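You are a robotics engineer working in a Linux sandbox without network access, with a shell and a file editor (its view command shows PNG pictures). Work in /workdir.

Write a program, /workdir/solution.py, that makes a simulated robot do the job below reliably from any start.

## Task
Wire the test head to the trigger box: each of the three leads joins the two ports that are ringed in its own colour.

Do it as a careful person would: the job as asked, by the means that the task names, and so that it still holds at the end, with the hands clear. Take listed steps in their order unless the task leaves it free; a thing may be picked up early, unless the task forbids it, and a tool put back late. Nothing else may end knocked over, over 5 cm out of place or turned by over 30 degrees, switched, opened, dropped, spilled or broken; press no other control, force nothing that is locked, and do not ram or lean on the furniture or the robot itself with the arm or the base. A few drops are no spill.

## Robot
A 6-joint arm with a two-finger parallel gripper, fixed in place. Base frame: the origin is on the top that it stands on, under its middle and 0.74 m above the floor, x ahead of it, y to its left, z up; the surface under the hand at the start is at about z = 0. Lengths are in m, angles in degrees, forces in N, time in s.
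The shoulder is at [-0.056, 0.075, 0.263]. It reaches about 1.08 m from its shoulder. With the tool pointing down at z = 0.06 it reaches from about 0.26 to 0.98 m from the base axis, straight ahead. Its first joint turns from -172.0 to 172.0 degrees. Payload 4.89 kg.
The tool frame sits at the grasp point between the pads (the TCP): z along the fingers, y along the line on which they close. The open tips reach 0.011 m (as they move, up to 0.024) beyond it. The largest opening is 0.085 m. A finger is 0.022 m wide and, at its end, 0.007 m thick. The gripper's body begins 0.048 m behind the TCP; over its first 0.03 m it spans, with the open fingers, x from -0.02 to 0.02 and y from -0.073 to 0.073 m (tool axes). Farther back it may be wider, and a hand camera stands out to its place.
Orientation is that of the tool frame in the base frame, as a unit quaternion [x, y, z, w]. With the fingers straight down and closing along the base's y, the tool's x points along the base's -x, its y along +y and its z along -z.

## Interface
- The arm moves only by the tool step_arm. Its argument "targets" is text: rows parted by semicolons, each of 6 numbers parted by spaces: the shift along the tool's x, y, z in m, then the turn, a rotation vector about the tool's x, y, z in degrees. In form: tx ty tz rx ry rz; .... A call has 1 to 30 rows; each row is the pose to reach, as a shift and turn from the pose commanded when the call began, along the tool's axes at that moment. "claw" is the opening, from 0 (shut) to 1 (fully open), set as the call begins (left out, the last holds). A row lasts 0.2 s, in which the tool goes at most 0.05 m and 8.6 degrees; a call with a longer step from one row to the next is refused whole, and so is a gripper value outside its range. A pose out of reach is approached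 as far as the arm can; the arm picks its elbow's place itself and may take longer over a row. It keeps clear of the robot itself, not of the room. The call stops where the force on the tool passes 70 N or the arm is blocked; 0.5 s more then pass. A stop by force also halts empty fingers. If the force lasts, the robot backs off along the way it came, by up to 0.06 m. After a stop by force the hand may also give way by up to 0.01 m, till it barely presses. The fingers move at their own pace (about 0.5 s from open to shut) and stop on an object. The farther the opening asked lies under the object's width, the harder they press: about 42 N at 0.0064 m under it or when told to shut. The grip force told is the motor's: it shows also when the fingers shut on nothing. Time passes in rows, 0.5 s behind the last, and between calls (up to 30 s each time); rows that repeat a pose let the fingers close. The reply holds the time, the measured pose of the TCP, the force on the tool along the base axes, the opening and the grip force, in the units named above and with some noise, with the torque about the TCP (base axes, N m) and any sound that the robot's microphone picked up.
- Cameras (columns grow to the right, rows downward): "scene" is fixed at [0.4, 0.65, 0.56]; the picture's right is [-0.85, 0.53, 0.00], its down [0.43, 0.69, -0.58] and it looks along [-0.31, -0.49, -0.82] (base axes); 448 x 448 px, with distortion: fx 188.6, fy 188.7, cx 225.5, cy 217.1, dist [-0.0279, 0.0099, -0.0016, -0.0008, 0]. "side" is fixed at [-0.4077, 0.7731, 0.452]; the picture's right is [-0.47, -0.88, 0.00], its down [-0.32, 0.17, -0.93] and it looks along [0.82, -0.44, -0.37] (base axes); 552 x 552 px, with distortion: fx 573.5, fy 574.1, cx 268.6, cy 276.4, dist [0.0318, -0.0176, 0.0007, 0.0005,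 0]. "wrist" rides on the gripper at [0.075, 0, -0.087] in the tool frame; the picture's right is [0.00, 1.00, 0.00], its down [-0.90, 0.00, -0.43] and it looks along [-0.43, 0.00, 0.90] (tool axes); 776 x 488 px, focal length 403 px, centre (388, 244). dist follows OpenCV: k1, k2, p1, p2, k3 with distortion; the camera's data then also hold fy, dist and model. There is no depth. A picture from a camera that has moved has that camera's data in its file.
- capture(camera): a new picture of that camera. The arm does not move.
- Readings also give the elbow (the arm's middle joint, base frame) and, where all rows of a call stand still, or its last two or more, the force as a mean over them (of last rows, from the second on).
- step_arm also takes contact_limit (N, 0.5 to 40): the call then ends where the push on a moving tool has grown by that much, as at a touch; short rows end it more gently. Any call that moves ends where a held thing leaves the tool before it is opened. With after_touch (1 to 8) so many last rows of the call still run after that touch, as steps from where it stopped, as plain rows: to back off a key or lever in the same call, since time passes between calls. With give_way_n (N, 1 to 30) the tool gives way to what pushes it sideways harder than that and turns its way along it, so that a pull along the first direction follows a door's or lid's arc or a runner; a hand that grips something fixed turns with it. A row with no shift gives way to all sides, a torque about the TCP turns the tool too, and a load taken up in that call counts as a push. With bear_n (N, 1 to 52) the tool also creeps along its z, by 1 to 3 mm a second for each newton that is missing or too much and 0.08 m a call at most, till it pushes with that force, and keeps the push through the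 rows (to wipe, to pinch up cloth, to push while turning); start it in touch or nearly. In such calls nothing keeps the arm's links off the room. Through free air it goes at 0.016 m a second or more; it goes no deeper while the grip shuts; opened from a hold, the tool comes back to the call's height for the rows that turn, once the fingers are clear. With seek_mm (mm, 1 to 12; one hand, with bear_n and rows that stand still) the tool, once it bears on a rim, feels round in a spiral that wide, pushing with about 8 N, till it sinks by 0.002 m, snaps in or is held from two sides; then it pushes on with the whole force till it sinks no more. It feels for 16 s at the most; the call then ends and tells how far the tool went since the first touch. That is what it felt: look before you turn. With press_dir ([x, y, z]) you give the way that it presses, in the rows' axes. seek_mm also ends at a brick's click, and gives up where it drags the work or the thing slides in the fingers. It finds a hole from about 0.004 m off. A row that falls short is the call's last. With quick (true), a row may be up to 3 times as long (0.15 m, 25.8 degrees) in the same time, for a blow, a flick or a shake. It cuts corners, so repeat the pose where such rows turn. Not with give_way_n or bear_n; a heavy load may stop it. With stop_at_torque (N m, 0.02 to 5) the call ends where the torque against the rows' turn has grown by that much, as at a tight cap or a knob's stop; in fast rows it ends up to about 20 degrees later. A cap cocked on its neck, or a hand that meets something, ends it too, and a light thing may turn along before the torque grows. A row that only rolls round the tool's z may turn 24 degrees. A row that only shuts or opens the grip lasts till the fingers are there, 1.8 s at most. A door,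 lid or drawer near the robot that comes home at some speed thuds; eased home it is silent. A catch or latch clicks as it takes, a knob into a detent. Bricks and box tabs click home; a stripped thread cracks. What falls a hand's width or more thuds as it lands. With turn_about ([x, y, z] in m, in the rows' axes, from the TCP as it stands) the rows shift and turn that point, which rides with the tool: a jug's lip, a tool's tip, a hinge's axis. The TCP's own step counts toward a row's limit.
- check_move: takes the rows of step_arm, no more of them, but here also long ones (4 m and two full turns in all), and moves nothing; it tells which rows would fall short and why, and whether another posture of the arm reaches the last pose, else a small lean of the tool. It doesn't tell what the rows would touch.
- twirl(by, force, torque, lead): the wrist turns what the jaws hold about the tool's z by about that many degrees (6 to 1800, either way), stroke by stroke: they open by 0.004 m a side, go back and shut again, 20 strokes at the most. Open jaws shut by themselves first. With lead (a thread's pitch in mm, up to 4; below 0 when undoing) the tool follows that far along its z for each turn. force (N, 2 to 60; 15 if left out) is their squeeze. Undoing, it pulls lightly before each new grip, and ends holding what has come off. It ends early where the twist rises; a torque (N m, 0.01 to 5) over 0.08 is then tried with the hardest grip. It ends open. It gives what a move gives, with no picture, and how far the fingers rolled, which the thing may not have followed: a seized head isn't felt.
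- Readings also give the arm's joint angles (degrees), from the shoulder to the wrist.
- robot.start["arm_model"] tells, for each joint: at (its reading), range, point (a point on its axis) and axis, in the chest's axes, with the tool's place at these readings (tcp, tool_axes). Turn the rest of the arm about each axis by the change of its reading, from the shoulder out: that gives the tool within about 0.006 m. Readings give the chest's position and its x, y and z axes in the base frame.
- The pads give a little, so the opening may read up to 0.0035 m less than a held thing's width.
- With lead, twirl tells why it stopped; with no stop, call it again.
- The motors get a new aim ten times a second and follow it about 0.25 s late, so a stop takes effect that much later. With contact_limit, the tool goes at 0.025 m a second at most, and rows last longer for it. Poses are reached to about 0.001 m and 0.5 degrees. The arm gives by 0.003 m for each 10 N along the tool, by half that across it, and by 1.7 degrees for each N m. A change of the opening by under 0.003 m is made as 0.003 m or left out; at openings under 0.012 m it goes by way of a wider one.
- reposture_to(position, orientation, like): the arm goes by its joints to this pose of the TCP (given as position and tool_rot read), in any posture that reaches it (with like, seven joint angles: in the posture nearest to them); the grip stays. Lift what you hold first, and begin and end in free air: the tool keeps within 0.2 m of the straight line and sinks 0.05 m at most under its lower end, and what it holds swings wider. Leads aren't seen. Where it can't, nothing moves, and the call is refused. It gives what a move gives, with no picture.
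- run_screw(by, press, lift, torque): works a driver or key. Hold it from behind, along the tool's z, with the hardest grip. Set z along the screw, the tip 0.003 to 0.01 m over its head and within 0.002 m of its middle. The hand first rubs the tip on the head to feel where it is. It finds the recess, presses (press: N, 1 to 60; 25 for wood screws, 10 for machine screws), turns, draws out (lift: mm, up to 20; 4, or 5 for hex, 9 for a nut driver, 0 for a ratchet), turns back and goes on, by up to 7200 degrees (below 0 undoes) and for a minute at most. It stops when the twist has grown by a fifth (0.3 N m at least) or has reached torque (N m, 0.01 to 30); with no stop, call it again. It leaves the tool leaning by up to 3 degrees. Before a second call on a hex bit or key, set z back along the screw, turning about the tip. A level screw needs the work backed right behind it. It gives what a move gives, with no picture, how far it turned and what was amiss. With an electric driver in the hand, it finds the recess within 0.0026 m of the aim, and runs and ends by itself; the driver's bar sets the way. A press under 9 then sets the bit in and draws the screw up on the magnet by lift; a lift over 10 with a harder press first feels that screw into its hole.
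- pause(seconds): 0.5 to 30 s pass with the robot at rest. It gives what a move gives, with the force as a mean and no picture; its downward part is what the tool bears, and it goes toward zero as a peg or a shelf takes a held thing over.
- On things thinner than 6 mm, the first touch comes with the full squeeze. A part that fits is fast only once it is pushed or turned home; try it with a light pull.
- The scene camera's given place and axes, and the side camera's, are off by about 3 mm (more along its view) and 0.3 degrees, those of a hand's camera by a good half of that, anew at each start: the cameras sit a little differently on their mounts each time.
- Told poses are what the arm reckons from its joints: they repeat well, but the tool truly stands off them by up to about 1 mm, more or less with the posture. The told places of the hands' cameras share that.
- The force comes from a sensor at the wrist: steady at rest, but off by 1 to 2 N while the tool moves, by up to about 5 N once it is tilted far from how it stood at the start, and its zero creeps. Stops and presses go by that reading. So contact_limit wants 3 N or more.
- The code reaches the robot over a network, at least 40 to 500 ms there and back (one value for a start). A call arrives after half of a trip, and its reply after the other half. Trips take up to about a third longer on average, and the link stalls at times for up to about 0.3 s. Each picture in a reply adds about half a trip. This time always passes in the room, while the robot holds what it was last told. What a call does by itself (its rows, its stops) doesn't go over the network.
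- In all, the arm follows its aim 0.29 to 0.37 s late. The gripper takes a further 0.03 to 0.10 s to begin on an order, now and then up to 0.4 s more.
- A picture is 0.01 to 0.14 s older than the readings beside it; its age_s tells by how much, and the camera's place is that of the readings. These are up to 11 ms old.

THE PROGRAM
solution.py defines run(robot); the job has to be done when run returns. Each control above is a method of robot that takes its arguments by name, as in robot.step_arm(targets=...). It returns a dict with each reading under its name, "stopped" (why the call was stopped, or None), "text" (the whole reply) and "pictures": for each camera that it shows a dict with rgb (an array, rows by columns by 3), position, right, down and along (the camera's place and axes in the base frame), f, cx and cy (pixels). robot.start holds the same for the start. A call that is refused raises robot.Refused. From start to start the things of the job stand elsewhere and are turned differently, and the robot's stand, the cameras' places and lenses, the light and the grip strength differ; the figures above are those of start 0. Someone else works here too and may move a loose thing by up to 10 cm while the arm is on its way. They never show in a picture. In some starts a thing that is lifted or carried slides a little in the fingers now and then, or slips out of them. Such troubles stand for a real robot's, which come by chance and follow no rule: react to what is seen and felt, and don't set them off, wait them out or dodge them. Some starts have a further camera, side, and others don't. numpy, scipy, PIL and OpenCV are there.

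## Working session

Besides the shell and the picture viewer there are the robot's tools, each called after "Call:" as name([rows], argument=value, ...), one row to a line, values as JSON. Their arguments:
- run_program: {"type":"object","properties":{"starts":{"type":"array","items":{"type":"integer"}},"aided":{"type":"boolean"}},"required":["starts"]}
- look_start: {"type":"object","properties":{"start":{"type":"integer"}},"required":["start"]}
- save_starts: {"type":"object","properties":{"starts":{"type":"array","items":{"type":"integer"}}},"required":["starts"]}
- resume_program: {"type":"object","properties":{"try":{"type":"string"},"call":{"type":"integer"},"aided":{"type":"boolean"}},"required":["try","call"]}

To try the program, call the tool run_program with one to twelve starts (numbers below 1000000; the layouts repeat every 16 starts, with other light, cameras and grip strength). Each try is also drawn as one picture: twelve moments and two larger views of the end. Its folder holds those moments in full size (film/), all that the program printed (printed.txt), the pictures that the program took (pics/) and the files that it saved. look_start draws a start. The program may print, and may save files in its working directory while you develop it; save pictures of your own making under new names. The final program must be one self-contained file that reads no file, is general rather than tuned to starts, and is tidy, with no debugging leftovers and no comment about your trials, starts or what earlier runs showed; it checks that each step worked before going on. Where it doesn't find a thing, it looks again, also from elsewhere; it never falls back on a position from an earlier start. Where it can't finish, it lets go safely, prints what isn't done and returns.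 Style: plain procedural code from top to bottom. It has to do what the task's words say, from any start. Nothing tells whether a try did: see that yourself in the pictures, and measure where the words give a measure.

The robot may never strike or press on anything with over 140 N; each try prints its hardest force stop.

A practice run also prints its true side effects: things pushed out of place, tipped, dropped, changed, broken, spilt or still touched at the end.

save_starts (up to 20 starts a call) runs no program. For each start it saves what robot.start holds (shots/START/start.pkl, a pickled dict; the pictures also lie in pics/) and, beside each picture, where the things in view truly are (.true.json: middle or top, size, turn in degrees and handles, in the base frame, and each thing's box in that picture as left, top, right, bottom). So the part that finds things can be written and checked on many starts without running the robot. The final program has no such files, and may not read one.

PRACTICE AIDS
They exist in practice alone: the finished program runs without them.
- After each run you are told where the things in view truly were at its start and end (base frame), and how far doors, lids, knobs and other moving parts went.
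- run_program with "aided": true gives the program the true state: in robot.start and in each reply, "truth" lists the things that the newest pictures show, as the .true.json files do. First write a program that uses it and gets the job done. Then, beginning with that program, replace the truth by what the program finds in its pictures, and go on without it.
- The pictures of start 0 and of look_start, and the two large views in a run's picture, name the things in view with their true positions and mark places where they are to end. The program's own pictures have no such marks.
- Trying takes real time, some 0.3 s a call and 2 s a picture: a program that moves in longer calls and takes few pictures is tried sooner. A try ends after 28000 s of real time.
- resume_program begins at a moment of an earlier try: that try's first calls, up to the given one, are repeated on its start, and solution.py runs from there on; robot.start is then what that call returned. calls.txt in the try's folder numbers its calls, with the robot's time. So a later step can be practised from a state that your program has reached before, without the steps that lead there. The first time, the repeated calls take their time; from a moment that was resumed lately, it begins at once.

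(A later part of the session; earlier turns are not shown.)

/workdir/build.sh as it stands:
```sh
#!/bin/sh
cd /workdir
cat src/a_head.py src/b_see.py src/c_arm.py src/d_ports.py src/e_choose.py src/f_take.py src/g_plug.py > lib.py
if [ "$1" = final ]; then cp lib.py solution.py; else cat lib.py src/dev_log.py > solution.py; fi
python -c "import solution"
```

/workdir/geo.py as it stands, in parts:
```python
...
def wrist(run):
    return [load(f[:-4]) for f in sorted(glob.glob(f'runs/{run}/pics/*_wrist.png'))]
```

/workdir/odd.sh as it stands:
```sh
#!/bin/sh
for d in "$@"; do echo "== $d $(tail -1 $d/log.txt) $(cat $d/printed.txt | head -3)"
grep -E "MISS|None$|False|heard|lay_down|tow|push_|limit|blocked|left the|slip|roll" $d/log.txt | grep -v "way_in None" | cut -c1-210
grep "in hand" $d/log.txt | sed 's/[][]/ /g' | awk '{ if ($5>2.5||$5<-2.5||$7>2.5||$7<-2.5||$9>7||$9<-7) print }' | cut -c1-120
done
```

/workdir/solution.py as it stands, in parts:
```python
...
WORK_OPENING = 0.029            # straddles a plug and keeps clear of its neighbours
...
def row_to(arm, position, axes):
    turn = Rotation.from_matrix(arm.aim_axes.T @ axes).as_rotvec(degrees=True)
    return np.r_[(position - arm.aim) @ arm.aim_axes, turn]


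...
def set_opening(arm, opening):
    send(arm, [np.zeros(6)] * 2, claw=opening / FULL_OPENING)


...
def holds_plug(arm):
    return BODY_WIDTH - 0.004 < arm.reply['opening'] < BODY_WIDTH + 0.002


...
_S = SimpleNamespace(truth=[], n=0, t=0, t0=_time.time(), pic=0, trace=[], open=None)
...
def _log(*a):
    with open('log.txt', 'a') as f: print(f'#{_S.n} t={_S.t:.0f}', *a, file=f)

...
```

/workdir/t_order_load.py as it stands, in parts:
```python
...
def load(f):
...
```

Call:
run_program(starts=[257,269,266,259])

```text
start 257: the program ran to its end; ended at 381 s after 229 calls; force stops 0; side effects: none; picture: runs/032_start257/film.png
truly, at the start (base frame, m): red lead middle [0.698, -0.194, 0.004]; red plug middle [0.903, -0.335, 0.008], turned -180.0 degrees; red plug middle [0.5, -0.344, 0.008], turned -177.0 degrees; green lead middle [0.573, -0.197, 0.004]; green plug middle [0.738, -0.305, 0.008], turned -176.0 degrees; green plug middle [0.425, -0.326, 0.008], turned -177.0 degrees; yellow lead middle [0.713, -0.257, 0.003]; yellow plug middle [0.818, -0.354, 0.008], turned 176.0 degrees; yellow plug middle [0.597, -0.341, 0.008], turned 176.0 degrees; cracked filter middle [0.355, -0.203, 0.009], turned 180.0 degrees; lens plate middle [0.355, -0.278, 0.009], turned 180.0 degrees
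truly, at the end (base frame, m): red lead middle [0.698, -0.297, 0.017]; red plug middle [0.816, -0.432, 0.05], turned 176.0 degrees; red plug middle [0.516, -0.432, 0.05], turned 178.0 degrees; green lead middle [0.753, -0.31, 0.023]; green plug middle [0.895, -0.434, 0.05], turned -180.0 degrees; green plug middle [0.625, -0.434, 0.05], turned -180.0 degrees; yellow lead middle [0.653, -0.337, 0.03]; yellow plug middle [0.735, -0.434, 0.049], turned -180.0 degrees; yellow plug middle [0.57, -0.434, 0.05], turned -180.0 degrees; grating plate middle [0.355, -0.353, 0.009], turned 180.0 degrees; lens plate middle [0.355, -0.278, 0.009], turned 180.0 degrees; projector leaflet middle [0.215, -0.517, 0.133], turned 180.0 degrees; cracked filter middle [0.355, -0.203, 0.009], turned 180.0 degrees

start 269: the program ran to its end; ended at 299 s after 197 calls; force stops 0; side effects: none; picture: runs/032_start269/film.png
truly, at the start (base frame, m): red lead middle [0.215, 0.547, 0.003]; red plug middle [0.405, 0.71, 0.008], turned -104.0 degrees; red plug middle [0.304, 0.313, 0.008], turned -104.0 degrees; green lead middle [0.246, 0.414, 0.005]; green plug middle [0.377, 0.576, 0.008], turned -89.0 degrees; green plug middle [0.38, 0.26, 0.008], turned -89.0 degrees; yellow lead middle [0.244, 0.442, 0.003]; yellow plug middle [0.275, 0.582, 0.008], turned -63.0 degrees; yellow plug middle [0.375, 0.384, 0.008], turned -63.0 degrees
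truly, at the end (base frame, m): red lead middle [0.274, 0.477, 0.016]; red plug middle [0.432, 0.615, 0.049], turned -91.0 degrees; red plug middle [0.432, 0.315, 0.049], turned -90.0 degrees; green lead middle [0.298, 0.558, 0.023]; green plug middle [0.434, 0.695, 0.05], turned -90.0 degrees; green plug middle [0.434, 0.425, 0.05], turned -90.0 degrees; yellow lead middle [0.337, 0.453, 0.033]; yellow plug middle [0.434, 0.535, 0.05], turned -91.0 degrees; yellow plug middle [0.434, 0.37, 0.05], turned -90.0 degrees; grating plate middle [0.353, 0.155, 0.009], turned -90.0 degrees; lens plate middle [0.278, 0.155, 0.009], turned -90.0 degrees; projector leaflet middle [0.517, 0.015, 0.133], turned -90.0 degrees; cracked filter middle [0.203, 0.155, 0.009], turned -90.0 degrees; rod thumb nut middle [0.353, 0.045, 0.008], turned 90.0 degrees; rod thumb nut middle [0.353, -0.015, 0.008], turned 90.0 degrees

start 266: the program ran to its end; ended at 307 s after 205 calls; force stops 0; side effects: none; picture: runs/032_start266/film.png
truly, at the start (base frame, m): red lead middle [0.196, 0.594, 0.003]; red plug middle [0.369, 0.776, 0.008], turned -99.0 degrees; red plug middle [0.308, 0.37, 0.008], turned -99.0 degrees; green lead middle [0.265, 0.55, 0.003]; green plug middle [0.373, 0.713, 0.008], turned -88.0 degrees; green plug middle [0.394, 0.398, 0.008], turned -87.0 degrees; yellow lead middle [0.236, 0.561, 0.007]; yellow plug middle [0.339, 0.663, 0.008], turned -95.0 degrees; yellow plug middle [0.313, 0.442, 0.008], turned -95.0 degrees
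truly, at the end (base frame, m): red lead middle [0.273, 0.523, 0.015]; red plug middle [0.432, 0.665, 0.049], turned -90.0 degrees; red plug middle [0.432, 0.365, 0.049], turned -90.0 degrees; green lead middle [0.312, 0.607, 0.021]; green plug middle [0.434, 0.745, 0.05], turned -90.0 degrees; green plug middle [0.434, 0.475, 0.05], turned -89.0 degrees; yellow lead middle [0.337, 0.504, 0.03]; yellow plug middle [0.435, 0.585, 0.05], turned -90.0 degrees; yellow plug middle [0.434, 0.42, 0.05], turned -91.0 degrees; grating plate middle [0.353, 0.205, 0.009], turned -90.0 degrees; lens plate middle [0.278, 0.205, 0.009], turned -90.0 degrees; projector leaflet middle [0.517, 0.065, 0.133], turned -90.0 degrees; cracked filter middle [0.203, 0.205, 0.009], turned -90.0 degrees; rod thumb nut middle [0.353, 0.095, 0.008], turned 90.0 degrees; rod thumb nut middle [0.353, 0.035, 0.008], turned 90.0 degrees

start 259: the program ran to its end; ended at 298 s after 199 calls; force stops 0; side effects: none; picture: runs/032_start259/film.png
truly, at the start (base frame, m): red lead middle [0.142, 0.585, 0.003]; red plug middle [0.321, 0.76, 0.008], turned -100.0 degrees; red plug middle [0.247, 0.357, 0.008], turned -100.0 degrees; green lead middle [0.218, 0.532, 0.003]; green plug middle [0.321, 0.701, 0.008], turned -84.0 degrees; green plug middle [0.352, 0.387, 0.008], turned -84.0 degrees; yellow lead middle [0.245, 0.462, 0.004]; yellow plug middle [0.328, 0.555, 0.008], turned -87.0 degrees; yellow plug middle [0.34, 0.334, 0.008], turned -87.0 degrees; projector leaflet middle [0.467, 0.065, 0.133], turned -90.0 degrees; grating plate middle [0.303, 0.205, 0.009], turned -90.0 degrees
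truly, at the end (base frame, m): red lead middle [0.227, 0.524, 0.016]; red plug middle [0.382, 0.665, 0.049], turned -90.0 degrees; red plug middle [0.382, 0.365, 0.05], turned -90.0 degrees; green lead middle [0.26, 0.608, 0.021]; green plug middle [0.384, 0.745, 0.05], turned -90.0 degrees; green plug middle [0.384, 0.475, 0.049], turned -89.0 degrees; yellow lead middle [0.29, 0.529, 0.029]; yellow plug middle [0.384, 0.585, 0.05], turned -90.0 degrees; yellow plug middle [0.384, 0.42, 0.05], turned -90.0 degrees; grating plate middle [0.303, 0.205, 0.009], turned -90.0 degrees; lens plate middle [0.228, 0.205, 0.009], turned -90.0 degrees; projector leaflet middle [0.467, 0.065, 0.133], turned -90.0 degrees; cracked filter middle [0.153, 0.205, 0.009], turned -90.0 degrees; rod thumb nut middle [0.303, 0.095, 0.008], turned 90.0 degrees; rod thumb nut middle [0.303, 0.035, 0.008], turned 90.0 degrees
```

```bash
cd /workdir && ./odd.sh runs/032_* ; python t_seek.py 032; python - <<'EOF'
import numpy as np, glob
np.set_printoptions(precision=2, suppress=True, linewidth=200)
M=np.vstack([np.loadtxt(f) for f in glob.glob('runs/032_*/miss.txt')])
d=np.linalg.norm(M[:,7:10],axis=1); e=np.linalg.norm(M[:,1:4],axis=1); r=np.linalg.norm(M[:,4:7],axis=1)
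for a,b in ((-1,1),(1,30),(30,80),(80,200),(200,2000)):
  for c in (0,1):
    k=(d>a)&(d<=b)&(M[:,13]==c)
    if k.any(): print(a,b,c,k.sum(),'pos',np.percentile(e[k],[50,90,100]),'rot',np.percentile(r[k],[50,90,100]))
EOF
```

```text
== runs/032_start257 #229 t=381 end 
#213 t=356 in hand   2.7 -0.3 -2.6  pitch -0.7 match 0.95 pic 42 open (0.016, 27.4) expected 
== runs/032_start259 #199 t=298 end 
== runs/032_start266 #205 t=307 end 
#42 t=53 in hand   0.7  1.  -4.7  pitch 6.7 match 0.98 pic 15 open (0.0158, 38.1) expected 
#128 t=194 in hand   2.2  0.7 -3.   pitch 0.6 match 0.95 pic 27 open (0.0158, 37.6) expected 
#190 t=286 in hand  -0.8  1.   2.7  pitch -3.6 match 0.96 pic 35 open (0.0158, 37.6) expected 
== runs/032_start269 #197 t=299 end 
#155 t=235 in hand   2.5 -0.4 -2.7  pitch 4.2 match 0.91 pic 31 open (0.016, 45.0) expected 
#182 t=272 in hand   2.6  0.1 -2.8  pitch 4.0 match 0.86 pic 35 open (0.016, 44.7) expected 
24 presses 9 seeks 0 failed
red 8 seeks 2 ih median [ 0.8  -0.2  -0.15 -2.5 ] mad [1.332 0.888 1.48  1.924] n [0 0 0 1 7]
green 8 seeks 4 ih median [ 0.8   0.   -0.55 -0.9 ] mad [0.814 0.74  0.592 2.146] n [0 0 0 0 1 3 3 0 1]
yellow 8 seeks 3 ih median [ 1.5  -0.35 -1.9  -0.8 ] mad [1.48  0.962 1.85  3.848] n [0 0 0 1 1 4 1 0 0 0 1]
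032_start257 [red0] 0 0.0015 ih [1.0, -0.6, -0.3, -3.8] off [-5.8, -0.1, 0.6] True [-1.0, -0.1, 0.2] 4 seek
032_start257 [red1] 0 0.0015 ih [2.0, -0.2, -1.2, -3.6] off [-5.3, 0.4, 1.3] True [-1.6, 0.2, 0.2] 3 seek
032_start257 [green0] 20 0.0015 ih [-1.3, 0.2, 2.4, -0.8] off [-5.1, 0.8, 2.3] True [-0.1, 0.6, 1.3] 4 seek
032_start257 [green1] 0 0.0015 ih [0.9, -0.5, -0.2, -5.3] off [-5.7, 0.3, 1.1] True [-0.8, -0.1, 1.3] 8 seek
032_start257 [yellow1] 0 0.006 ih [1.5, -0.4, -1.2, -4.0] off [-5.6, 0.2, 1.4] True [-1.0, -0.1, 0.1] 4 seek
032_start259 [green1] 20 0.0015 ih [1.5, -1.3, -1.0, 2.7] off [-4.3, 0.4, -0.7] True [0.4, 0.2, -1.3] 5 seek
032_start266 [yellow1] 0 0.0015 ih [0.7, 1.0, -4.7, 6.7] off [-4.7, 1.9, 1.3] True [0.1, 0.7, 1.7] 6 seek
032_start269 [green1] 0 0.0015 ih [0.5, -0.0, -0.4, -2.3] off [-5.9, 0.6, 0.9] True [0.8, 0.3, -0.4] 5 seek
032_start269 [yellow1] 0 0.0015 ih [2.6, 0.1, -2.8, 4.0] off [-4.1, 0.5, -0.3] True [0.1, 0.4, -0.6] 3 seek
-1 1 0 53 pos [0.19 0.48 1.82] rot [0.17 0.48 0.61]
1 30 0 5 pos [0.43 0.86 0.91] rot [0.14 0.17 0.18]
1 30 1 86 pos [0.47 0.84 1.2 ] rot [0.   0.42 0.51]
30 80 0 100 pos [0.66 1.64 3.49] rot [0.25 0.45 0.59]
30 80 1 31 pos [0.5  0.89 1.21] rot [0.   0.25 0.41]
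80 200 0 17 pos [0.8  1.13 1.23] rot [0.3  0.49 0.63]
80 200 1 17 pos [0.64 1.03 1.12] rot [0.31 0.38 0.42]
200 2000 0 67 pos [0.97 1.37 1.66] rot [0.28 0.4  0.55]
```

```bash
cd /workdir && cp -r src src_bak_032 && cat > src/dev_drop.py <<'EOF'


import random as _random
_ease = ease_to
_S.drops = 0
def ease_to(arm, position, axes=None):
    import sys
    if (sys._getframe(1).f_code.co_name == 'carry' and holds_plug(arm) and position[2] > 0.055 and _S.drops < 5
            and _random.random() < 0.3):
        share = _random.uniform(0.5, 1)
        row = row_to(arm, position, arm.aim_axes if axes is None else axes) * share
        _ease(arm, arm.aim + arm.aim_axes @ row[:3], arm.aim_axes @ Rotation.from_rotvec(row[3:], degrees=True).as_matrix())
        set_opening(arm, WORK_OPENING)
        set_opening(arm, 0.0)
        _S.drops += 1
        _log('DROP at', arm.position * 1000, 'False')
        return False
    return _ease(arm, position, axes)
_sv = survey
def survey(arm, ports):
    r = _sv(arm, ports)
    odd = [(t['name'], np.round(t['centre'], 3).tolist(), t.get('tilt')) for t in _S.truth if 'plug' in t['name'] and (t.get('tilt') or 0) > 12]
    if odd: _log('TILTED', odd, 'False')
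    return r
EOF
./build.sh && cat src/dev_drop.py >> solution.py && python -c "import solution" && python - <<'EOF'
import json,glob
f=sorted(glob.glob('/workdir/shots/*/pics/*wrist.true.json'))[0]
print(json.load(open(f))[:2] if isinstance(json.load(open(f)),list) else list(json.load(open(f)).items())[:2])
EOF
```

```text
[('time_s', 0.0), ('things', [{'name': 'red lead', 'centre': [0.172, 0.489, 0.003], 'corners': [[0.128, 0.676, 0.003], [0.154, 0.3, 0.003], [0.305, 0.292, 0.008], [0.279, 0.7, 0.008]], 'top_z': 0.008, 'box': [206, 45, 630, 230]}, {'name': 'red plug', 'centre': [0.302, 0.702, 0.008], 'size': [0.016, 0.015, 0.05], 'yaw': -86.0, 'tilt': 90, 'foot_top_z': [0.0, 0.015], 'box': [593, 207, 615, 249]}, {'name': 'red plug', 'centre': [0.328, 0.293, 0.008], 'size': [0.016, 0.015, 0.05], 'yaw': -89.0, 'tilt': 90, 'foot_top_z': [0.0, 0.015], 'box': [227, 228, 246, 269]}, {'name': 'green lead', 'centre': [0.168, 0.471, 0.006], 'corners': [[0.113, 0.609, 0.008], [0.19, 0.325, 0.003], [0.299, 0.344, 0.008], [0.219, 0.649, 0.008]], 'top_z': 0.008, 'box': [244, 24, 574, 225]}, {'name': 'green plug', 'centre': [0.243, 0.656, 0.008], 'size': [0.016, 0.015, 0.053], 'yaw': -74.0, 'tilt': 90, 'foot_top_z': [0.0, 0.015], 'box': [562, 151, 585, 201]}, {'name': 'green plug', 'centre': [0.323, 0.35, 0.008], 'size': [0.016, 0.015, 0.053], 'yaw': -75.0, 'tilt': 90, 'foot_top_z': [0.0, 0.015], 'box': [274, 223, 300, 267]}, {'name': 'yellow lead', 'centre': [0.224, 0.544, 0.003], 'corners': [[0.192, 0.45, 0.003], [0.264, 0.424, 0.008], [0.314, 0.64, 0.008], [0.243, 0.644, 0.003]], 'top_z': 0.008, 'box': [349, 115, 564, 238]}, {'name': 'yellow plug', 'centre': [0.338, 0.634, 0.008], 'size': [0.016, 0.015, 0.053], 'yaw': -103.0, 'tilt': 90, 'foot_top_z': [0.0, 0.015], 'box': [524,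 236, 551, 278]}, {'name': 'yellow plug', 'centre': [0.288, 0.418, 0.008], 'size': [0.016, 0.015, 0.053], 'yaw': -103.0, 'tilt': 90, 'foot_top_z': [0.0, 0.015], 'box': [337, 192, 357, 239]}, {'name': 'lens plate', 'centre': [0.228, 0.155, 0.009], 'size': [0.084, 0.044, 0.018], 'yaw': -90.0, 'tilt': 0, 'foot_top_z': [0.0, 0.018], 'box': [34, 137, 137, 183]}, {'name': 'cracked filter', 'centre': [0.153, 0.155, 0.009], 'size': [0.084, 0.044, 0.018], 'yaw': -90.0, 'tilt': 0, 'foot_top_z': [0.0, 0.018], 'box': [3, 55, 116, 107]}])]
```

Call:
run_program(starts=[273,276,285,282,280,279,284,274], aided=true)

```text
start 273: the program ran to its end; ended at 525 s after 327 calls; force stops 0; side effects: none; picture: runs/033_start273/film.png
truly, at the start (base frame, m): red lead middle [0.698, -0.194, 0.004]; red plug middle [0.903, -0.335, 0.008], turned -180.0 degrees; red plug middle [0.5, -0.344, 0.008], turned -177.0 degrees; green lead middle [0.573, -0.197, 0.004]; green plug middle [0.738, -0.305, 0.008], turned -176.0 degrees; green plug middle [0.425, -0.326, 0.008], turned -177.0 degrees; yellow lead middle [0.713, -0.257, 0.003]; yellow plug middle [0.818, -0.354, 0.008], turned 176.0 degrees; yellow plug middle [0.597, -0.341, 0.008], turned 176.0 degrees; cracked filter middle [0.355, -0.203, 0.009], turned 180.0 degrees; lens plate middle [0.355, -0.278, 0.009], turned 180.0 degrees; grating plate middle [0.355, -0.353, 0.009], turned 180.0 degrees; rod thumb nut middle [0.245, -0.353, 0.008], turned 0.0 degrees; rod thumb nut middle [0.185, -0.353, 0.008], turned 0.0 degrees
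truly, at the end (base frame, m): red lead middle [0.688, -0.295, 0.017]; red plug middle [0.816, -0.432, 0.05], turned 177.0 degrees; red plug middle [0.514, -0.432, 0.049], turned -178.0 degrees; green lead middle [0.753, -0.308, 0.023]; green plug middle [0.895, -0.434, 0.05], turned -180.0 degrees; green plug middle [0.625, -0.434, 0.051], turned -180.0 degrees; yellow lead middle [0.652, -0.337, 0.03]; yellow plug middle [0.735, -0.434, 0.05], turned 179.0 degrees; yellow plug middle [0.57, -0.434, 0.049], turned -178.0 degrees; grating plate middle [0.355, -0.353, 0.009], turned 180.0 degrees; lens plate middle [0.355, -0.278, 0.009], turned 180.0 degrees; projector leaflet middle [0.215, -0.517, 0.133], turned 180.0 degrees; cracked filter middle [0.355, -0.203, 0.009], turned 180.0 degrees; rod thumb nut middle [0.245, -0.353, 0.008], turned 0.0 degrees; rod thumb nut middle [0.185, -0.353, 0.008], turned 0.0 degrees

start 276: the program ran to its end; ended at 535 s after 326 calls; force stops 0; side effects: none; picture: runs/033_start276/film.png
truly, at the start (base frame, m): red lead middle [0.198, 0.525, 0.005]; red plug middle [0.364, 0.712, 0.008], turned -96.0 degrees; red plug middle [0.324, 0.31, 0.008], turned -94.0 degrees; green lead middle [0.172, 0.407, 0.003]; green plug middle [0.32, 0.537, 0.008], turned -102.0 degrees; green plug middle [0.257, 0.228, 0.008], turned -101.0 degrees; yellow lead middle [0.256, 0.338, 0.003]; yellow plug middle [0.274, 0.48, 0.008], turned -58.0 degrees; yellow plug middle [0.392, 0.292, 0.008], turned -58.0 degrees; cracked filter middle [0.203, 0.155, 0.009], turned -90.0 degrees; lens plate middle [0.278, 0.155, 0.009], turned -90.0 degrees
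truly, at the end (base frame, m): red lead middle [0.295, 0.477, 0.017]; red plug middle [0.432, 0.615, 0.049], turned -91.0 degrees; red plug middle [0.432, 0.315, 0.05], turned -90.0 degrees; green lead middle [0.307, 0.556, 0.022]; green plug middle [0.434, 0.695, 0.05], turned -90.0 degrees; green plug middle [0.434, 0.425, 0.049], turned -90.0 degrees; yellow lead middle [0.337, 0.451, 0.029]; yellow plug middle [0.433, 0.535, 0.05], turned -90.0 degrees; yellow plug middle [0.434, 0.37, 0.049], turned -89.0 degrees; grating plate middle [0.353, 0.155, 0.009], turned -90.0 degrees; lens plate middle [0.278, 0.155, 0.009], turned -90.0 degrees; projector leaflet middle [0.517, 0.015, 0.133], turned -90.0 degrees; cracked filter middle [0.203, 0.155, 0.009], turned -90.0 degrees; rod thumb nut middle [0.353, 0.045, 0.008], turned 90.0 degrees; rod thumb nut middle [0.353, -0.015, 0.008], turned 90.0 degrees

start 285: the program ran to its end; ended at 333 s after 237 calls; force stops 0; side effects: none; picture: runs/033_start285/film.png
truly, at the start (base frame, m): red lead middle [0.215, 0.547, 0.003]; red plug middle [0.405, 0.71, 0.008], turned -104.0 degrees; red plug middle [0.304, 0.313, 0.008], turned -104.0 degrees; green lead middle [0.246, 0.414, 0.005]; green plug middle [0.377, 0.576, 0.008], turned -89.0 degrees; green plug middle [0.38, 0.26, 0.008], turned -89.0 degrees; yellow lead middle [0.244, 0.442, 0.003]; yellow plug middle [0.275, 0.582, 0.008], turned -63.0 degrees; yellow plug middle [0.375, 0.384, 0.008], turned -63.0 degrees; cracked filter middle [0.203, 0.155, 0.009], turned -90.0 degrees; lens plate middle [0.278, 0.155, 0.009], turned -90.0 degrees; grating plate middle [0.353, 0.155, 0.009], turned -90.0 degrees
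truly, at the end (base frame, m): red lead middle [0.273, 0.477, 0.016]; red plug middle [0.432, 0.615, 0.05], turned -91.0 degrees; red plug middle [0.432, 0.315, 0.049], turned -90.0 degrees; green lead middle [0.298, 0.558, 0.022]; green plug middle [0.434, 0.695, 0.05], turned -90.0 degrees; green plug middle [0.434, 0.425, 0.05], turned -90.0 degrees; yellow lead middle [0.337, 0.453, 0.031]; yellow plug middle [0.434, 0.535, 0.05], turned -90.0 degrees; yellow plug middle [0.434, 0.37, 0.049], turned -90.0 degrees; grating plate middle [0.353, 0.155, 0.009], turned -90.0 degrees; lens plate middle [0.278, 0.155, 0.009], turned -90.0 degrees; projector leaflet middle [0.517, 0.015, 0.133], turned -90.0 degrees; cracked filter middle [0.203, 0.155, 0.009], turned -90.0 degrees; rod thumb nut middle [0.353, 0.045, 0.008], turned 90.0 degrees; rod thumb nut middle [0.353, -0.015, 0.008], turned 90.0 degrees

start 282: the program ran to its end; ended at 400 s after 305 calls; force stops 0; side effects: none; picture: runs/033_start282/film.png
truly, at the start (base frame, m): red lead middle [0.196, 0.594, 0.003]; red plug middle [0.369, 0.776, 0.008], turned -99.0 degrees; red plug middle [0.308, 0.37, 0.008], turned -99.0 degrees; green lead middle [0.265, 0.55, 0.003]; green plug middle [0.373, 0.713, 0.008], turned -88.0 degrees; green plug middle [0.394, 0.398, 0.008], turned -87.0 degrees; yellow lead middle [0.235, 0.561, 0.007]; yellow plug middle [0.339, 0.663, 0.008], turned -95.0 degrees; yellow plug middle [0.313, 0.442, 0.008], turned -95.0 degrees; projector leaflet middle [0.517, 0.065, 0.133], turned -90.0 degrees; rod thumb nut middle [0.353, 0.095, 0.008], turned 90.0 degrees; grating plate middle [0.353, 0.205, 0.009], turned -90.0 degrees;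 rod thumb nut middle [0.353, 0.035, 0.008], turned 90.0 degrees; lens plate middle [0.278, 0.205, 0.009], turned -90.0 degrees; scrap tray middle [0.313, -0.095, 0.011], turned -90.0 degrees
truly, at the end (base frame, m): red lead middle [0.274, 0.524, 0.016]; red plug middle [0.432, 0.665, 0.05], turned -90.0 degrees; red plug middle [0.432, 0.365, 0.05], turned -90.0 degrees; green lead middle [0.311, 0.609, 0.02]; green plug middle [0.434, 0.745, 0.049], turned -90.0 degrees; green plug middle [0.434, 0.475, 0.05], turned -89.0 degrees; yellow lead middle [0.337, 0.505, 0.029]; yellow plug middle [0.434, 0.585, 0.05], turned -90.0 degrees; yellow plug middle [0.434, 0.421, 0.05], turned -92.0 degrees; grating plate middle [0.353, 0.205, 0.009], turned -90.0 degrees; lens plate middle [0.278, 0.205, 0.009], turned -90.0 degrees; projector leaflet middle [0.517, 0.065, 0.133], turned -90.0 degrees; cracked filter middle [0.203, 0.205, 0.009], turned -90.0 degrees; rod thumb nut middle [0.353, 0.095, 0.008], turned 90.0 degrees; rod thumb nut middle [0.353, 0.035, 0.008], turned 90.0 degrees

start 280: the program ran to its end; ended at 455 s after 303 calls; force stops 0; side effects: none; picture: runs/033_start280/film.png
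truly, at the start (base frame, m): red lead middle [0.458, -0.214, 0.003]; red plug middle [0.691, -0.307, 0.008], turned -167.0 degrees; red plug middle [0.292, -0.402, 0.008], turned -167.0 degrees; green lead middle [0.513, -0.272, 0.003]; green plug middle [0.659, -0.406, 0.008], turned 174.0 degrees; green plug middle [0.344, -0.375, 0.008], turned 174.0 degrees; yellow lead middle [0.514, -0.3, 0.003]; yellow plug middle [0.624, -0.392, 0.008], turned 179.0 degrees; yellow plug middle [0.402, -0.389, 0.008], turned 179.0 degrees; projector leaflet middle [0.015, -0.517, 0.133], turned 180.0 degrees; rod thumb nut middle [0.045, -0.353, 0.008], turned 0.0 degrees; rod thumb nut middle [-0.015, -0.353, 0.008], turned 0.0 degrees; grating plate middle [0.155, -0.353, 0.009], turned 180.0 degrees; lens plate middle [0.155, -0.278, 0.009], turned 180.0 degrees; scrap tray middle [-0.145, -0.313, 0.011], turned 180.0 degrees; cracked filter middle [0.155, -0.203, 0.009], turned 180.0 degrees
truly, at the end (base frame, m): red lead middle [0.463, -0.273, 0.016]; red plug middle [0.615, -0.433, 0.049], turned -180.0 degrees; red plug middle [0.315, -0.432, 0.05], turned -180.0 degrees; green lead middle [0.56, -0.311, 0.023]; green plug middle [0.696, -0.434, 0.05], turned 178.0 degrees; green plug middle [0.425, -0.433, 0.05], turned -180.0 degrees; yellow lead middle [0.445, -0.341, 0.026]; yellow plug middle [0.535, -0.434, 0.05], turned 180.0 degrees; yellow plug middle [0.369, -0.434, 0.049], turned -177.0 degrees; grating plate middle [0.155, -0.353, 0.009], turned 180.0 degrees; lens plate middle [0.155, -0.278, 0.009], turned 180.0 degrees; projector leaflet middle [0.015, -0.517, 0.133], turned 180.0 degrees; cracked filter middle [0.155, -0.203, 0.009], turned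 180.0 degrees; rod thumb nut middle [0.045, -0.353, 0.008], turned 0.0 degrees

start 279: the program ran to its end; ended at 555 s after 399 calls; force stops 0; side effects: none; picture: runs/033_start279/film.png
truly, at the start (base frame, m): red lead middle [0.221, 0.452, 0.003]; red plug middle [0.369, 0.658, 0.008], turned -91.0 degrees; red plug middle [0.363, 0.248, 0.008], turned -93.0 degrees; green lead middle [0.217, 0.437, 0.007]; green plug middle [0.294, 0.612, 0.008], turned -81.0 degrees; green plug middle [0.373, 0.304, 0.008], turned -80.0 degrees; yellow lead middle [0.231, 0.467, 0.005]; yellow plug middle [0.355, 0.538, 0.008], turned -111.0 degrees; yellow plug middle [0.275, 0.33, 0.008], turned -112.0 degrees
truly, at the end (base frame, m): red lead middle [0.292, 0.463, 0.018]; red plug middle [0.432, 0.565, 0.049], turned -91.0 degrees; red plug middle [0.433, 0.265, 0.05], turned -91.0 degrees; green lead middle [0.323, 0.473, 0.025]; green plug middle [0.434, 0.644, 0.05], turned -88.0 degrees; green plug middle [0.434, 0.375, 0.049], turned -90.0 degrees; yellow lead middle [0.337, 0.412, 0.028]; yellow plug middle [0.434, 0.485, 0.05], turned -90.0 degrees; yellow plug middle [0.434, 0.32, 0.05], turned -90.0 degrees; grating plate middle [0.353, 0.105, 0.009], turned -90.0 degrees; lens plate middle [0.278, 0.105, 0.009], turned -90.0 degrees; projector leaflet middle [0.517, -0.035, 0.133], turned -90.0 degrees; cracked filter middle [0.203, 0.105, 0.009], turned -90.0 degrees; rod thumb nut middle [0.353, -0.005, 0.008], turned 90.0 degrees; rod thumb nut middle [0.353, -0.065, 0.008], turned 90.0 degrees

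start 284: the program ran to its end; ended at 395 s after 309 calls; force stops 0; side effects: none; picture: runs/033_start284/film.png
truly, at the start (base frame, m): red lead middle [0.693, -0.191, 0.004]; red plug middle [0.907, -0.316, 0.008], turned -175.0 degrees; red plug middle [0.499, -0.353, 0.008], turned -175.0 degrees; green lead middle [0.66, -0.188, 0.003]; green plug middle [0.77, -0.354, 0.008], turned 159.0 degrees; green plug middle [0.471, -0.245, 0.008], turned 160.0 degrees; yellow lead middle [0.582, -0.26, 0.004]; yellow plug middle [0.728, -0.273, 0.008], turned -144.0 degrees; yellow plug middle [0.549, -0.404, 0.008], turned -144.0 degrees; cracked filter middle [0.355, -0.203, 0.009], turned 180.0 degrees; lens plate middle [0.355, -0.278, 0.009], turned 180.0 degrees; grating plate middle [0.355, -0.353, 0.009], turned 180.0 degrees
truly, at the end (base frame, m): red lead middle [0.707, -0.294, 0.016]; red plug middle [0.815, -0.433, 0.05], turned -180.0 degrees; red plug middle [0.515, -0.432, 0.049], turned 180.0 degrees; green lead middle [0.751, -0.308, 0.021]; green plug middle [0.895, -0.434, 0.05], turned -180.0 degrees; green plug middle [0.625, -0.434, 0.05], turned -179.0 degrees; yellow lead middle [0.652, -0.333, 0.027]; yellow plug middle [0.735, -0.434, 0.049], turned 180.0 degrees; yellow plug middle [0.57, -0.434, 0.05], turned -179.0 degrees; grating plate middle [0.355, -0.353, 0.009], turned 180.0 degrees; lens plate middle [0.355, -0.278, 0.009], turned 180.0 degrees; projector leaflet middle [0.215, -0.517, 0.133], turned 180.0 degrees; cracked filter middle [0.355, -0.203, 0.009], turned 180.0 degrees; rod thumb nut middle [0.245, -0.353, 0.008], turned 0.0 degrees; rod thumb nut middle [0.185, -0.353, 0.008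], turned 0.0 degrees

start 274: the program ran to its end; ended at 448 s after 315 calls; force stops 0; side effects: none; picture: runs/033_start274/film.png
truly, at the start (base frame, m): red lead middle [0.16, 0.481, 0.003]; red plug middle [0.293, 0.693, 0.008], turned -87.0 degrees; red plug middle [0.314, 0.284, 0.008], turned -87.0 degrees; green lead middle [0.228, 0.475, 0.003]; green plug middle [0.347, 0.633, 0.008], turned -90.0 degrees; green plug middle [0.348, 0.317, 0.008], turned -90.0 degrees; yellow lead middle [0.283, 0.588, 0.005]; yellow plug middle [0.402, 0.672, 0.008], turned -103.0 degrees; yellow plug middle [0.351, 0.456, 0.008], turned -103.0 degrees; cracked filter middle [0.203, 0.205, 0.009], turned -90.0 degrees
truly, at the end (base frame, m): red lead middle [0.283, 0.543, 0.015]; red plug middle [0.432, 0.666, 0.049], turned -94.0 degrees; red plug middle [0.432, 0.365, 0.049], turned -90.0 degrees; green lead middle [0.31, 0.607, 0.022]; green plug middle [0.434, 0.745, 0.049], turned -90.0 degrees; green plug middle [0.434, 0.475, 0.05], turned -90.0 degrees; yellow lead middle [0.332, 0.505, 0.031]; yellow plug middle [0.434, 0.585, 0.05], turned -90.0 degrees; yellow plug middle [0.434, 0.42, 0.05], turned -90.0 degrees; grating plate middle [0.353, 0.205, 0.009], turned -90.0 degrees; lens plate middle [0.278, 0.205, 0.009], turned -90.0 degrees; projector leaflet middle [0.517, 0.065, 0.133], turned -90.0 degrees; cracked filter middle [0.203, 0.205, 0.009], turned -90.0 degrees; rod thumb nut middle [0.353, 0.095, 0.008], turned 90.0 degrees; rod thumb nut middle [0.353, 0.035, 0.008], turned 90.0 degrees
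```

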